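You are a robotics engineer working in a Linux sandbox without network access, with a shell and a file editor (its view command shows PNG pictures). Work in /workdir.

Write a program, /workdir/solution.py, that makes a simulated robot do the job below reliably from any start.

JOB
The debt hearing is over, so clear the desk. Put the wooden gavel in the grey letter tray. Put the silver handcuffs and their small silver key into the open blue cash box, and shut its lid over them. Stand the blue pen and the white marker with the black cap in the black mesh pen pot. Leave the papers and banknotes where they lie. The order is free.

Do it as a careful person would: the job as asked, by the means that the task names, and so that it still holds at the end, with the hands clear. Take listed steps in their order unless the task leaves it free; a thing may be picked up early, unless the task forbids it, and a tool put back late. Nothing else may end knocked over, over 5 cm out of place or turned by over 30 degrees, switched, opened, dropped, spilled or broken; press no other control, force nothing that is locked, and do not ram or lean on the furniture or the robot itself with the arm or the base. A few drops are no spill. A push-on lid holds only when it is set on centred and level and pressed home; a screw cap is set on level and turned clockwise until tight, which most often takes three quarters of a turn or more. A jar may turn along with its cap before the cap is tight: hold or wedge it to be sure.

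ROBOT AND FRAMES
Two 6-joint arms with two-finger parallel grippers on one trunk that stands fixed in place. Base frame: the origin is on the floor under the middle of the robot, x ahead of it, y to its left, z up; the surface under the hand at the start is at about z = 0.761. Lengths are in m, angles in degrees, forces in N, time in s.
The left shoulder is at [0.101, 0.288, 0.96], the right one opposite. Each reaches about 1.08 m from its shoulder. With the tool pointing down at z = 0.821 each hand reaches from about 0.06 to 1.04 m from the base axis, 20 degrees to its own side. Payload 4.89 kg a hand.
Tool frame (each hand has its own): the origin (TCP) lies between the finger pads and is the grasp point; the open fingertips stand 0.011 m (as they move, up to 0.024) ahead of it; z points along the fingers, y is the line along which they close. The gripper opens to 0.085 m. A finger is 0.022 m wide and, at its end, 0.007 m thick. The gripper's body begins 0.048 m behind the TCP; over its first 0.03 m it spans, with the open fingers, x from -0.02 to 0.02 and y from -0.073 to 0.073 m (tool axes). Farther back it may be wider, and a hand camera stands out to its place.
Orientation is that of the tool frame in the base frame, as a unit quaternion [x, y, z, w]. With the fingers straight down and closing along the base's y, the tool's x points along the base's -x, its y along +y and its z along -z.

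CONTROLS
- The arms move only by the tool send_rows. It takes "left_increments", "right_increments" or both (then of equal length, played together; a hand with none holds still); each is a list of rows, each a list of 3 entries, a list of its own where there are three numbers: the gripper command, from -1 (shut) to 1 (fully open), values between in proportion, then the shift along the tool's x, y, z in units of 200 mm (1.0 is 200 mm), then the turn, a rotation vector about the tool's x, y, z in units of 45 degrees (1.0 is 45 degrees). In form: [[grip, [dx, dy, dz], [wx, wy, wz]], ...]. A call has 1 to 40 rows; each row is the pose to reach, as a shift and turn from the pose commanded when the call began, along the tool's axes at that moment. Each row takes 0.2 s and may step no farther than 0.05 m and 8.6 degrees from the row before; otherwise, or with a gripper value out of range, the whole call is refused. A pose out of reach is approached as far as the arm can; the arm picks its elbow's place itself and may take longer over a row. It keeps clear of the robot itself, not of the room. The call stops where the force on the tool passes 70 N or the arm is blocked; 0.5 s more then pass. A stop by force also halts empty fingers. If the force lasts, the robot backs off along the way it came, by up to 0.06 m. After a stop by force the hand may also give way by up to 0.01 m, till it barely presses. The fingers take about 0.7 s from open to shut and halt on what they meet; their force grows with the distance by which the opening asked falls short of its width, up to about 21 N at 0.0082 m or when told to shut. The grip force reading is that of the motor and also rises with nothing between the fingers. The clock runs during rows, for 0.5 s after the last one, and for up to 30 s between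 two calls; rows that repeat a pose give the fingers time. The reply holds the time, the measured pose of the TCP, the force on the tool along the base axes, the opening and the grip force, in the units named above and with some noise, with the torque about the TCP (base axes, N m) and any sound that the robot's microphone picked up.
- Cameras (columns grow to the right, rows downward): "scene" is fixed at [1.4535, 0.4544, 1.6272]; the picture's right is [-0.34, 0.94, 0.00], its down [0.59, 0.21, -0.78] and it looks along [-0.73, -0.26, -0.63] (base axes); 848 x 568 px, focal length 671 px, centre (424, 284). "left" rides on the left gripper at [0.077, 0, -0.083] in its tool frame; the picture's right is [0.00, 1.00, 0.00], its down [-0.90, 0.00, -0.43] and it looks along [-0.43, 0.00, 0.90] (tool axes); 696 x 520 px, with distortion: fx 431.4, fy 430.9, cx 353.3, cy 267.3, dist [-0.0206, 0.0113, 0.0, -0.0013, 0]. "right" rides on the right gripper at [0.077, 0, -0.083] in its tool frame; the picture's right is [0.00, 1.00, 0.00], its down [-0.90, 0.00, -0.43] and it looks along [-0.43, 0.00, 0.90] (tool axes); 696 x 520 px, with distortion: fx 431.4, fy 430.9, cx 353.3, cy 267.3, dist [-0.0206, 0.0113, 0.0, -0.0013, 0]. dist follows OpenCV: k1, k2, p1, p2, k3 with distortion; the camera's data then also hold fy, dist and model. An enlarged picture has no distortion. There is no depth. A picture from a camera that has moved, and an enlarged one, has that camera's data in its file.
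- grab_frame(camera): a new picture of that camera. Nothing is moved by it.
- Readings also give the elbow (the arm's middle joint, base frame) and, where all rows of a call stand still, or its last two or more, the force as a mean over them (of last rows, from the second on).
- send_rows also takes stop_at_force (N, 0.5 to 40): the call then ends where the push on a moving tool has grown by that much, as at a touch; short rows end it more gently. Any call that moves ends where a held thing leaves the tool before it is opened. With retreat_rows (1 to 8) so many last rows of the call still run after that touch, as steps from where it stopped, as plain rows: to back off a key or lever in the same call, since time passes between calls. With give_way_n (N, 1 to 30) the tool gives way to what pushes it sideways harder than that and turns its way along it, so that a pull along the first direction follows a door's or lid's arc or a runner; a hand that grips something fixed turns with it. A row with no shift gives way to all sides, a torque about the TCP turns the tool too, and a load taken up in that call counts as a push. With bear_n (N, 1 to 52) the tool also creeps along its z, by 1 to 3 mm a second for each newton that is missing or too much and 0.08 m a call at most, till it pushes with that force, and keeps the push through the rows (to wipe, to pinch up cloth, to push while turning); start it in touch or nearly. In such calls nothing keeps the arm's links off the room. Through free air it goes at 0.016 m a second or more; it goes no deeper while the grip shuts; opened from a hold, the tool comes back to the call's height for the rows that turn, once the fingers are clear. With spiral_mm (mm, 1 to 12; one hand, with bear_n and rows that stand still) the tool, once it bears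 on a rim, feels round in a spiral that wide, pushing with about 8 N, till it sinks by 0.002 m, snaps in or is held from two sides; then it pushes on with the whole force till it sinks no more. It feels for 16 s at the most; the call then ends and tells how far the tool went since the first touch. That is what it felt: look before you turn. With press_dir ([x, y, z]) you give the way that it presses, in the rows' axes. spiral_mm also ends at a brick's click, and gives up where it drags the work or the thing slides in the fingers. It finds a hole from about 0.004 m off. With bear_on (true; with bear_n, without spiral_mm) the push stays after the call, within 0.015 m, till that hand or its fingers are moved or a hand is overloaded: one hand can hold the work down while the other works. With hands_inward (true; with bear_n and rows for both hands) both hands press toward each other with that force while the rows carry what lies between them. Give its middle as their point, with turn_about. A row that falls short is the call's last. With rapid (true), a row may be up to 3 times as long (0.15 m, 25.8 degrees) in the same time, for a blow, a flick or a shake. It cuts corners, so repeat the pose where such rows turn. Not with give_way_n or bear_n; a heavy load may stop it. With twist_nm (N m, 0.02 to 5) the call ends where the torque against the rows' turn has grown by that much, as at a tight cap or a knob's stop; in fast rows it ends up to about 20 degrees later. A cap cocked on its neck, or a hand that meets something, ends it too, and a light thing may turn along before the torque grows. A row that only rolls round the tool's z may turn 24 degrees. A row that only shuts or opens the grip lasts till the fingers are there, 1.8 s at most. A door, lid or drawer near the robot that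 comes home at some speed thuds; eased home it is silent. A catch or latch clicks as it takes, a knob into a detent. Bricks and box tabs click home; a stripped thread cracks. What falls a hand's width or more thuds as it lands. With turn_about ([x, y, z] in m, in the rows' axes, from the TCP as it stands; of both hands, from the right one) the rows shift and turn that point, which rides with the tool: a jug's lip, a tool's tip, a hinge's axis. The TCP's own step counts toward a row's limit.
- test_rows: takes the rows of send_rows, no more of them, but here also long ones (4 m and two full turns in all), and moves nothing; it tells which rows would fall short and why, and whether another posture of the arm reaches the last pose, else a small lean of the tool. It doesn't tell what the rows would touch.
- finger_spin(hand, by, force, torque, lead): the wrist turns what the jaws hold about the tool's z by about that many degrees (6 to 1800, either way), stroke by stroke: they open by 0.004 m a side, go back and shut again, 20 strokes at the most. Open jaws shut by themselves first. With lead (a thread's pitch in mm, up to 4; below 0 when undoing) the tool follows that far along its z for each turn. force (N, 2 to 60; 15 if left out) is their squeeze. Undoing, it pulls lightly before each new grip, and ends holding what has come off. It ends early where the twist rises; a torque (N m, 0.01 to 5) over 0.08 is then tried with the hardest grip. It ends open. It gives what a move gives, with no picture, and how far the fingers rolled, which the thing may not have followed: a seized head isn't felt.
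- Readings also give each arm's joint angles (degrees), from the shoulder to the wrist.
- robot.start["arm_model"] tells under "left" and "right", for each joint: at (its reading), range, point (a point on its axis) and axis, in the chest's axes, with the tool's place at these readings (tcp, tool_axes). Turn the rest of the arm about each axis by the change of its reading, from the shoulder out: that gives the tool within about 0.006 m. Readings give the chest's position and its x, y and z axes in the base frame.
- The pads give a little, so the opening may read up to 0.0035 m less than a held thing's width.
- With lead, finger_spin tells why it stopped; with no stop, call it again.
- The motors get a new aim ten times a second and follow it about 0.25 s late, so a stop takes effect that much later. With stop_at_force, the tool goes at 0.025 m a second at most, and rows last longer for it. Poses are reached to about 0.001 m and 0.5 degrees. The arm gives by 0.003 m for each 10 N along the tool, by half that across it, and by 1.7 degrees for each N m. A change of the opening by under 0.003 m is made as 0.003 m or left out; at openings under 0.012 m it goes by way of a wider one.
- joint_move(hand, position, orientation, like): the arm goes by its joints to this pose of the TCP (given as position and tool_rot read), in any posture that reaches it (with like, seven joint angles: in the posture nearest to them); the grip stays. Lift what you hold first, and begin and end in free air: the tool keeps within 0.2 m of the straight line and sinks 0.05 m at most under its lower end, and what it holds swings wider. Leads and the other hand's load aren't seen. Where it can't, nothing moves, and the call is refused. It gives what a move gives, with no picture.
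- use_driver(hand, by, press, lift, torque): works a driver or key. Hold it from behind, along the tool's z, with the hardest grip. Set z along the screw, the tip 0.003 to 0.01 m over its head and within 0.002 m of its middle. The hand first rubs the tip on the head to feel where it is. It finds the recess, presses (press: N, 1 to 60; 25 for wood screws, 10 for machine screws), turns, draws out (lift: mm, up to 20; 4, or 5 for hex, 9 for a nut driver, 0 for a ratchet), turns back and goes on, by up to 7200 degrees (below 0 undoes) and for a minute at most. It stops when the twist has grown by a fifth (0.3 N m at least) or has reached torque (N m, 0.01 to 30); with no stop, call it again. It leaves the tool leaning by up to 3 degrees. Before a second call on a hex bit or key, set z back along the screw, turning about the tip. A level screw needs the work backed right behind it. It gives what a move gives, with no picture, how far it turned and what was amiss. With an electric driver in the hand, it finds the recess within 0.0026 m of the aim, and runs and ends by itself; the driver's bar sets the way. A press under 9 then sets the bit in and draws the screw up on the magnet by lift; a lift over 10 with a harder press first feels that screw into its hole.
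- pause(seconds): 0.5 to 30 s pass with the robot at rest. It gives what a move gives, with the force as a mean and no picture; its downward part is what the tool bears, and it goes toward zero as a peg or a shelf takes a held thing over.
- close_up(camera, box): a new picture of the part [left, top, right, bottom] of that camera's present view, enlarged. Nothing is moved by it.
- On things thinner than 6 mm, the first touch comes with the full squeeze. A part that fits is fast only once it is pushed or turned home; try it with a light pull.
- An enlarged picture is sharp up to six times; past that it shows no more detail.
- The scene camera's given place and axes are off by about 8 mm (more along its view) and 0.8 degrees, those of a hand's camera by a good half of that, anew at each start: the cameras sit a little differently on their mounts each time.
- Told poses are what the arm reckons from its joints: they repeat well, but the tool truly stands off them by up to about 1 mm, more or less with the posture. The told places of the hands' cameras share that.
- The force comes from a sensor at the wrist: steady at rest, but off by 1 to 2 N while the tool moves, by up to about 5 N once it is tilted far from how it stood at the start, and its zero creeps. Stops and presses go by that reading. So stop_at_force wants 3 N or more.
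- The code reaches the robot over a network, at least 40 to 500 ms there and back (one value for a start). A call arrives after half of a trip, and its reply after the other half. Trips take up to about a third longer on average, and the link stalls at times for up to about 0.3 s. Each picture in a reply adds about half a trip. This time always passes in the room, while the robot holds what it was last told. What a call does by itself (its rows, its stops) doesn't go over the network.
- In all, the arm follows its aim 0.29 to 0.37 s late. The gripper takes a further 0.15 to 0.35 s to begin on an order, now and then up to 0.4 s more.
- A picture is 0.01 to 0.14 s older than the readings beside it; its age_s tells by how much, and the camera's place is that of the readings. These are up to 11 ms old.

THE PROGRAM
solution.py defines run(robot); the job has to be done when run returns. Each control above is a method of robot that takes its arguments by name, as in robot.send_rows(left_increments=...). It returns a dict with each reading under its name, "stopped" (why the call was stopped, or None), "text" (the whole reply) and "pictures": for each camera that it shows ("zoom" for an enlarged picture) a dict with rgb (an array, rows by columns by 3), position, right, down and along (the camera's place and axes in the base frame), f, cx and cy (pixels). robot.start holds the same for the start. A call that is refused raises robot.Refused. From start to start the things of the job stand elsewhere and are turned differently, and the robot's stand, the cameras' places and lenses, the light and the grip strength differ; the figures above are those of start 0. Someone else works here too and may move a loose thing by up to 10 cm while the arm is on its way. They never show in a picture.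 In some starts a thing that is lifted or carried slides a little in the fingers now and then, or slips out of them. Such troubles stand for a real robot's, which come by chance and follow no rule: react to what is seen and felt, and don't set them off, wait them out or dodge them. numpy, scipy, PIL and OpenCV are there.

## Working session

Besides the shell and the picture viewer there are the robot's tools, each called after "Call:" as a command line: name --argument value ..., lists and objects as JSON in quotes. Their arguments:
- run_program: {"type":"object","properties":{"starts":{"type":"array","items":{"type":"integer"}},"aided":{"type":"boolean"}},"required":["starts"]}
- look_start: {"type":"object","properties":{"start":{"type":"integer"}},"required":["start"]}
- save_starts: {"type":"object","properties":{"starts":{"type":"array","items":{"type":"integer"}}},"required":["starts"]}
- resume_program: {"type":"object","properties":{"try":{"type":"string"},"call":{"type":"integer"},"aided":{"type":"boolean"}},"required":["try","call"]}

Start 0 reads:
time_s: 0.0
left_position: [0.4702, 0.4062, 1.1426]
left_tool_rot: [0.001, 1.0, 0.0, 0.0]
left_ft_force: [0.0, 0.0, 0.0]
left_wrist_torque: [0.0, 0.0, 0.0]
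left_gripper_width: 0.0852
left_grasp_force: 0.0
left_joint angles: [-17.2, -14.1, 0.0, 102.3, 88.1, 90.0, -17.3]
left_elbow: [-0.0369, 0.3831, 1.3719]
right_position: [0.4716, -0.0484, 1.1494]
right_tool_rot: [0.0, 1.0, 0.0, 0.0]
right_ft_force: [0.0, 0.0, 0.0]
right_wrist_torque: [0.0, 0.0, 0.0]
right_gripper_width: 0.0852
right_grasp_force: 0.1
right_joint angles: [28.1, 6.3, 0.0, 82.4, 88.6, 90.0, 28.1]
right_elbow: [0.0981, -0.3921, 1.3818]
chest position: [-0.0002, -0.0002, 0.96]
chest axes: [[1.0, -0.0004, 0.0], [0.0004, 1.0, 0.0], [0.0, 0.0, 1.0]]
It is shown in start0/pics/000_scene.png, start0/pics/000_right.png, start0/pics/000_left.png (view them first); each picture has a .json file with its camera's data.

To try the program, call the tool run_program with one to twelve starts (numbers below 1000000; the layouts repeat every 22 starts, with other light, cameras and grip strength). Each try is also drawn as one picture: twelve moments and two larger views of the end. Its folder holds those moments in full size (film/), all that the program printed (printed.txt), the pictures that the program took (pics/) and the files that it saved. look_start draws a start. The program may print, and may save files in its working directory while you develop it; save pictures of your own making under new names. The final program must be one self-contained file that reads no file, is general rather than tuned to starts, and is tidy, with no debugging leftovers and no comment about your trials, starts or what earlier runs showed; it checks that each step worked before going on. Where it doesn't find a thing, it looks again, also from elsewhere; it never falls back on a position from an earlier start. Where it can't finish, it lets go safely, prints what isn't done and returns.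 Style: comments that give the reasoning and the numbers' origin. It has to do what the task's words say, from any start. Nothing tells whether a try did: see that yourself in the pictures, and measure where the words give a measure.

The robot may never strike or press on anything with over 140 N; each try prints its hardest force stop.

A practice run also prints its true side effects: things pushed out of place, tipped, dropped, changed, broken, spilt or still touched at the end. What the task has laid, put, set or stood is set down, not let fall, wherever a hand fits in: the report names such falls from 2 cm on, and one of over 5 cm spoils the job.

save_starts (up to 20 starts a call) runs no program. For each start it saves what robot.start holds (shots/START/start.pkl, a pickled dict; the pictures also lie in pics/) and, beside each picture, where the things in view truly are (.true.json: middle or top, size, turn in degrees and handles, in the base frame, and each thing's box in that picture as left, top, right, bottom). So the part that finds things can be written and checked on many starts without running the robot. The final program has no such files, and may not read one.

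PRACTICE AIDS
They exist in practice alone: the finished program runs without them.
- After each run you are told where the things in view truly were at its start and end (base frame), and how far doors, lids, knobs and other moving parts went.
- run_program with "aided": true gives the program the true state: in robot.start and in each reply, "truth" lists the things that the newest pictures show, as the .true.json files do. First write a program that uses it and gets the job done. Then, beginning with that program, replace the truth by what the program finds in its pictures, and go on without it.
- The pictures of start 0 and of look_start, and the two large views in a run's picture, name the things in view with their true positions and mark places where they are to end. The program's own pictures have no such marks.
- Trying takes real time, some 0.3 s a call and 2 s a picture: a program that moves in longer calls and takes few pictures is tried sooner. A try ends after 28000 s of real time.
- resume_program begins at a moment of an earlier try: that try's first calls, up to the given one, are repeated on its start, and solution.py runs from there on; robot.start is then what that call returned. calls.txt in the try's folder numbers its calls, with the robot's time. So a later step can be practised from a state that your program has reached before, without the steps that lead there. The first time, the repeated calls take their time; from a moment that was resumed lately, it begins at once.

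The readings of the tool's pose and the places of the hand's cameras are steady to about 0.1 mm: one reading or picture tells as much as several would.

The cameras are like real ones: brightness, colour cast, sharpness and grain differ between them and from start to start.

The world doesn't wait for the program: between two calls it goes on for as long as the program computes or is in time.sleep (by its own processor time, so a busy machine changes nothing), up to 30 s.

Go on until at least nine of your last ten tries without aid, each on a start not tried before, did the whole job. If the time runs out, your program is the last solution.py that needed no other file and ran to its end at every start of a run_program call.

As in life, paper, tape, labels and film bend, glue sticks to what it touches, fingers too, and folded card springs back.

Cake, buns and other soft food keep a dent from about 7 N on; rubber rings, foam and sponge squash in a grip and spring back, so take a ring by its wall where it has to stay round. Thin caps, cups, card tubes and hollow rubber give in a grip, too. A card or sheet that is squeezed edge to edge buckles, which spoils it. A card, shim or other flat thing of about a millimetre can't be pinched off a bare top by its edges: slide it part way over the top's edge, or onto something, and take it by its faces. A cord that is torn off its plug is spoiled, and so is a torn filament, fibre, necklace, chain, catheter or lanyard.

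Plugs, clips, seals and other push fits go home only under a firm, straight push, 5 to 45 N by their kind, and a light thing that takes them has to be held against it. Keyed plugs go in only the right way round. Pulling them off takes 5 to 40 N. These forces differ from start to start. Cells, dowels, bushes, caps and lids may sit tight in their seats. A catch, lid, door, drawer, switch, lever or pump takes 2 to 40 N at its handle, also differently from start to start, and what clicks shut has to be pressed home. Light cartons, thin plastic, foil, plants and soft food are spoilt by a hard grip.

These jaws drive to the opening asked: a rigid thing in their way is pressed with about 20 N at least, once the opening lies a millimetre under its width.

```bash
cd /workdir; ls -laR . | head -50; cat start0/pics/*.json; nproc; python3 -c "import cv2, numpy, scipy; print(cv2.__version__, numpy.__version__, scipy.__version__)"; pip list 2>/dev/null
```

```text
.:
total 16
drwxr-xr-x  4 agent agent 4096 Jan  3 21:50 .
drwxr-xr-x 22 root  root  4096 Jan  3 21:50 ..
drwxr-xr-x  2 agent agent 4096 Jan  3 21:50 pics
drwxr-xr-x  3 agent agent 4096 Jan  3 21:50 start0

./pics:
total 8
drwxr-xr-x 2 agent agent 4096 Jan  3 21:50 .
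drwxr-xr-x 4 agent agent 4096 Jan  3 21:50 ..

./start0:
total 12
drwxr-xr-x 3 agent agent 4096 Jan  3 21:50 .
drwxr-xr-x 4 agent agent 4096 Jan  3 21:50 ..
drwxr-xr-x 2 agent agent 4096 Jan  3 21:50 pics

./start0/pics:
total 1700
drwxr-xr-x 2 agent agent   4096 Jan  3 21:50 .
drwxr-xr-x 3 agent agent   4096 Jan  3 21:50 ..
-rw-r--r-- 1 agent agent    272 Jan  1  1970 000_left.json
-rw-r--r-- 1 agent agent 519413 Jan  1  1970 000_left.png
-rw-r--r-- 1 agent agent    272 Jan  1  1970 000_right.json
-rw-r--r-- 1 agent agent 543724 Jan  1  1970 000_right.png
-rw-r--r-- 1 agent agent    196 Jan  1  1970 000_scene.json
-rw-r--r-- 1 agent agent 652555 Jan  1  1970 000_scene.png
{"position": [0.3938, 0.4073, 1.2252], "right": [0.0019, 1.0, -0.0007], "down": [0.9032, -0.0014, 0.4293], "along": [0.4293, -0.0014, -0.9032], "f": 431.4, "cx": 353.3, "cy": 267.3, "fy": 430.9, "dist": [-0.0206, 0.0113, 0.0, -0.0013, 0], "model": "radial", "age_s": 0.04}{"position": [0.3939, -0.0486, 1.2326], "right": [0.0008, 1.0, -0.0009], "down": [0.903, -0.0004, 0.4297], "along": [0.4297, -0.0012, -0.903], "f": 431.4, "cx": 353.3, "cy": 267.3, "fy": 430.9, "dist": [-0.0206, 0.0113, 0.0, -0.0013, 0], "model": "radial", "age_s": 0.043}{"position": [1.4535, 0.4544, 1.6272], "right": [-0.339, 0.9408, 0.0], "down": [0.5923, 0.2134, -0.7769], "along": [-0.731, -0.2634, -0.6296], "f": 670.6, "cx": 424.0, "cy": 284.0, "age_s": 0.042}2
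4.12.0 2.3.5 1.16.1
```

View /workdir/start0/pics/000_scene.png

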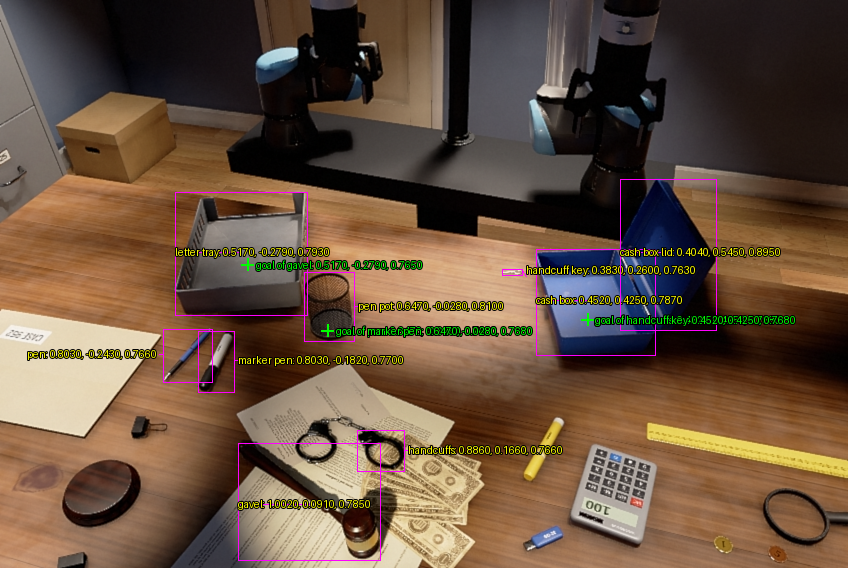

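View /workdir/start0/pics/000_right.png

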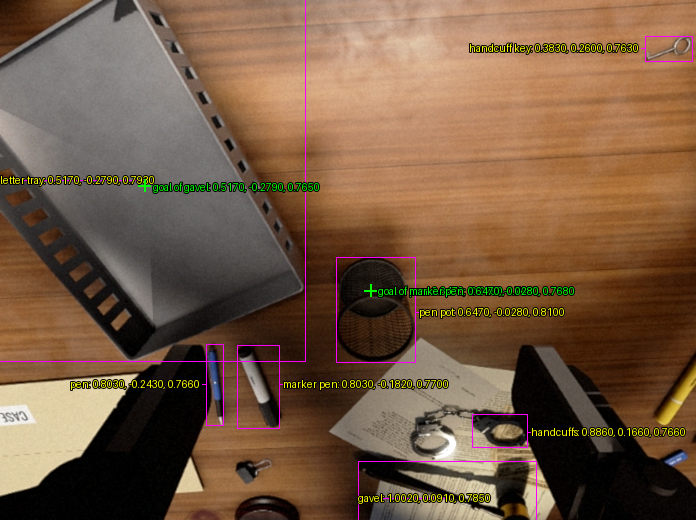

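View /workdir/start0/pics/000_left.png

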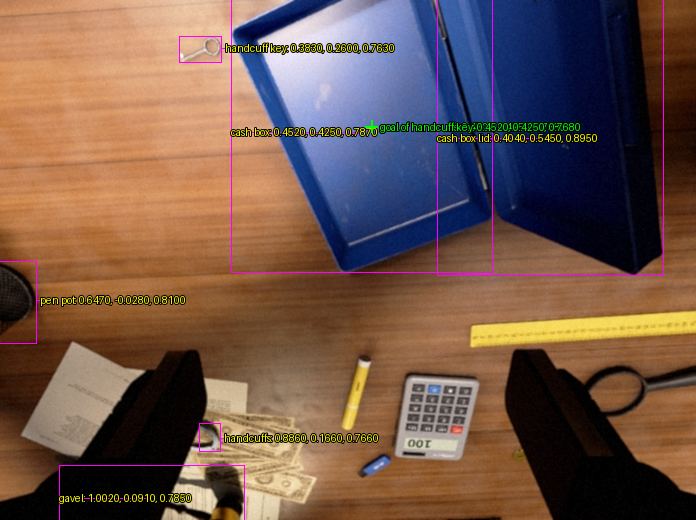

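Call:
save_starts --starts '[0,1,2,3,4,5,6,7,8,9,10,11,12,13,14,15,16,17,18,19]'

```text
shots/0: start.pkl, pics/000_scene.true.json, pics/000_right.true.json, pics/000_left.true.json
shots/1: start.pkl, pics/000_scene.true.json, pics/000_right.true.json, pics/000_left.true.json
shots/2: start.pkl, pics/000_scene.true.json, pics/000_right.true.json, pics/000_left.true.json
shots/3: start.pkl, pics/000_scene.true.json, pics/000_right.true.json, pics/000_left.true.json
shots/4: start.pkl, pics/000_scene.true.json, pics/000_right.true.json, pics/000_left.true.json
shots/5: start.pkl, pics/000_scene.true.json, pics/000_right.true.json, pics/000_left.true.json
shots/6: start.pkl, pics/000_scene.true.json, pics/000_right.true.json, pics/000_left.true.json
shots/7: start.pkl, pics/000_scene.true.json, pics/000_right.true.json, pics/000_left.true.json
shots/8: start.pkl, pics/000_scene.true.json, pics/000_right.true.json, pics/000_left.true.json
shots/9: start.pkl, pics/000_scene.true.json, pics/000_right.true.json, pics/000_left.true.json
shots/10: start.pkl, pics/000_scene.true.json, pics/000_right.true.json, pics/000_left.true.json
shots/11: start.pkl, pics/000_scene.true.json, pics/000_right.true.json, pics/000_left.true.json
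shots/12: start.pkl, pics/000_scene.true.json, pics/000_right.true.json, pics/000_left.true.json
shots/13: start.pkl, pics/000_scene.true.json, pics/000_right.true.json, pics/000_left.true.json
shots/14: start.pkl, pics/000_scene.true.json, pics/000_right.true.json, pics/000_left.true.json
shots/15: start.pkl, pics/000_scene.true.json, pics/000_right.true.json, pics/000_left.true.json
shots/16: start.pkl, pics/000_scene.true.json, pics/000_right.true.json, pics/000_left.true.json
shots/17: start.pkl, pics/000_scene.true.json, pics/000_right.true.json, pics/000_left.true.json
shots/18: start.pkl, pics/000_scene.true.json, pics/000_right.true.json, pics/000_left.true.json
shots/19: start.pkl, pics/000_scene.true.json, pics/000_right.true.json, pics/000_left.true.json
```

```bash
cd /workdir; ls -R shots | head -40; cat shots/0/pics/*scene*.true.json; free -g; python3 --version; which gcc g++
```

```text
shots:
0
1
10
11
12
13
14
15
16
17
18
19
2
3
4
5
6
7
8
9

shots/0:
pics
start.pkl

shots/0/pics:
000_left.json
000_left.png
000_left.true.json
000_right.json
000_right.png
000_right.true.json
000_scene.json
000_scene.png
000_scene.true.json

shots/1:
pics
start.pkl
{"time_s": 0.0, "things": [{"name": "gavel", "centre": [1.002, 0.091, 0.785], "size": [0.285, 0.046, 0.069], "yaw": -110.0, "tilt": 6, "foot_top_z": [0.736, 0.834], "box": [238, 443, 380, 560]}, {"name": "tray", "top": [0.517, -0.279, 0.765], "size": [0.22, 0.315], "yaw": -65.0}, {"name": "handcuffs", "centre": [0.886, 0.166, 0.766], "size": [0.084, 0.06, 0.008], "yaw": -87.0, "tilt": 1, "foot_top_z": [0.761, 0.77], "box": [357, 430, 404, 471]}, {"name": "cash box", "centre": [0.452, 0.425, 0.787], "size": [0.25, 0.168, 0.053], "yaw": 22.0, "tilt": 0, "foot_top_z": [0.761, 0.814], "box": [536, 249, 655, 355]},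 {"name": "handcuff key", "centre": [0.383, 0.26, 0.763], "size": [0.042, 0.018, 0.005], "yaw": 111.0, "tilt": 2, "foot_top_z": [0.76, 0.765], "box": [502, 269, 522, 275]}, {"name": "cash box lid", "centre": [0.404, 0.545, 0.895], "handles": [[0.401, 0.551, 0.981]], "moves": "turns", "axis": [-0.93, -0.37, 0.0], "pivot": [0.42, 0.505, 0.815], "now": 105.0, "shut_open": [0.0, 105.0], "box": [620, 179, 716, 330]}, {"name": "pen", "centre": [0.803, -0.243, 0.766], "size": [0.142, 0.012, 0.01], "yaw": -2.0, "tilt": 0, "foot_top_z": [0.761, 0.771], "box": [163, 329, 212, 382]}, {"name": "pen pot", "centre": [0.647, -0.028, 0.81], "size": [0.08, 0.08, 0.098], "yaw": -139.0, "tilt": 0, "foot_top_z": [0.761, 0.859], "box": [304, 272, 354, 341]}, {"name": "marker pen", "centre": [0.803, -0.182, 0.77], "size": [0.135, 0.02, 0.018], "yaw": 13.0, "tilt": 0, "foot_top_z": [0.761, 0.779], "box": [198, 331, 234, 392]}, {"name": "letter tray", "centre": [0.517, -0.279, 0.793], "size": [0.235, 0.33, 0.065], "yaw": -65.0, "tilt": 0, "foot_top_z": [0.761, 0.826], "box": [175, 192, 307, 315]}]}               total        used        free      shared  buff/cache   available
Mem:               3           0           3           0           0           3
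Swap:              0           0           0
Python 3.13.15which: no gcc in (/usr/local/sbin:/usr/local/bin:/usr/sbin:/usr/bin:/sbin:/bin)
which: no g++ in (/usr/local/sbin:/usr/local/bin:/usr/sbin:/usr/bin:/sbin:/bin)
```

Call:
save_starts --starts '[20,21,22,23,24,25,26,27,28,29,30,31,32,33,34,35,36,37,38,39]'

```text
shots/20: start.pkl, pics/000_scene.true.json, pics/000_right.true.json, pics/000_left.true.json
shots/21: start.pkl, pics/000_scene.true.json, pics/000_right.true.json, pics/000_left.true.json
shots/22: start.pkl, pics/000_scene.true.json, pics/000_right.true.json, pics/000_left.true.json
shots/23: start.pkl, pics/000_scene.true.json, pics/000_right.true.json, pics/000_left.true.json
shots/24: start.pkl, pics/000_scene.true.json, pics/000_right.true.json, pics/000_left.true.json
shots/25: start.pkl, pics/000_scene.true.json, pics/000_right.true.json, pics/000_left.true.json
shots/26: start.pkl, pics/000_scene.true.json, pics/000_right.true.json, pics/000_left.true.json
shots/27: start.pkl, pics/000_scene.true.json, pics/000_right.true.json, pics/000_left.true.json
shots/28: start.pkl, pics/000_scene.true.json, pics/000_right.true.json, pics/000_left.true.json
shots/29: start.pkl, pics/000_scene.true.json, pics/000_right.true.json, pics/000_left.true.json
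shots/30: start.pkl, pics/000_scene.true.json, pics/000_right.true.json, pics/000_left.true.json
shots/31: start.pkl, pics/000_scene.true.json, pics/000_right.true.json, pics/000_left.true.json
shots/32: start.pkl, pics/000_scene.true.json, pics/000_right.true.json, pics/000_left.true.json
shots/33: start.pkl, pics/000_scene.true.json, pics/000_right.true.json, pics/000_left.true.json
shots/34: start.pkl, pics/000_scene.true.json, pics/000_right.true.json, pics/000_left.true.json
shots/35: start.pkl, pics/000_scene.true.json, pics/000_right.true.json, pics/000_left.true.json
shots/36: start.pkl, pics/000_scene.true.json, pics/000_right.true.json, pics/000_left.true.json
shots/37: start.pkl, pics/000_scene.true.json, pics/000_right.true.json, pics/000_left.true.json
shots/38: start.pkl, pics/000_scene.true.json, pics/000_right.true.json, pics/000_left.true.json
shots/39: start.pkl, pics/000_scene.true.json, pics/000_right.true.json, pics/000_left.true.json
```

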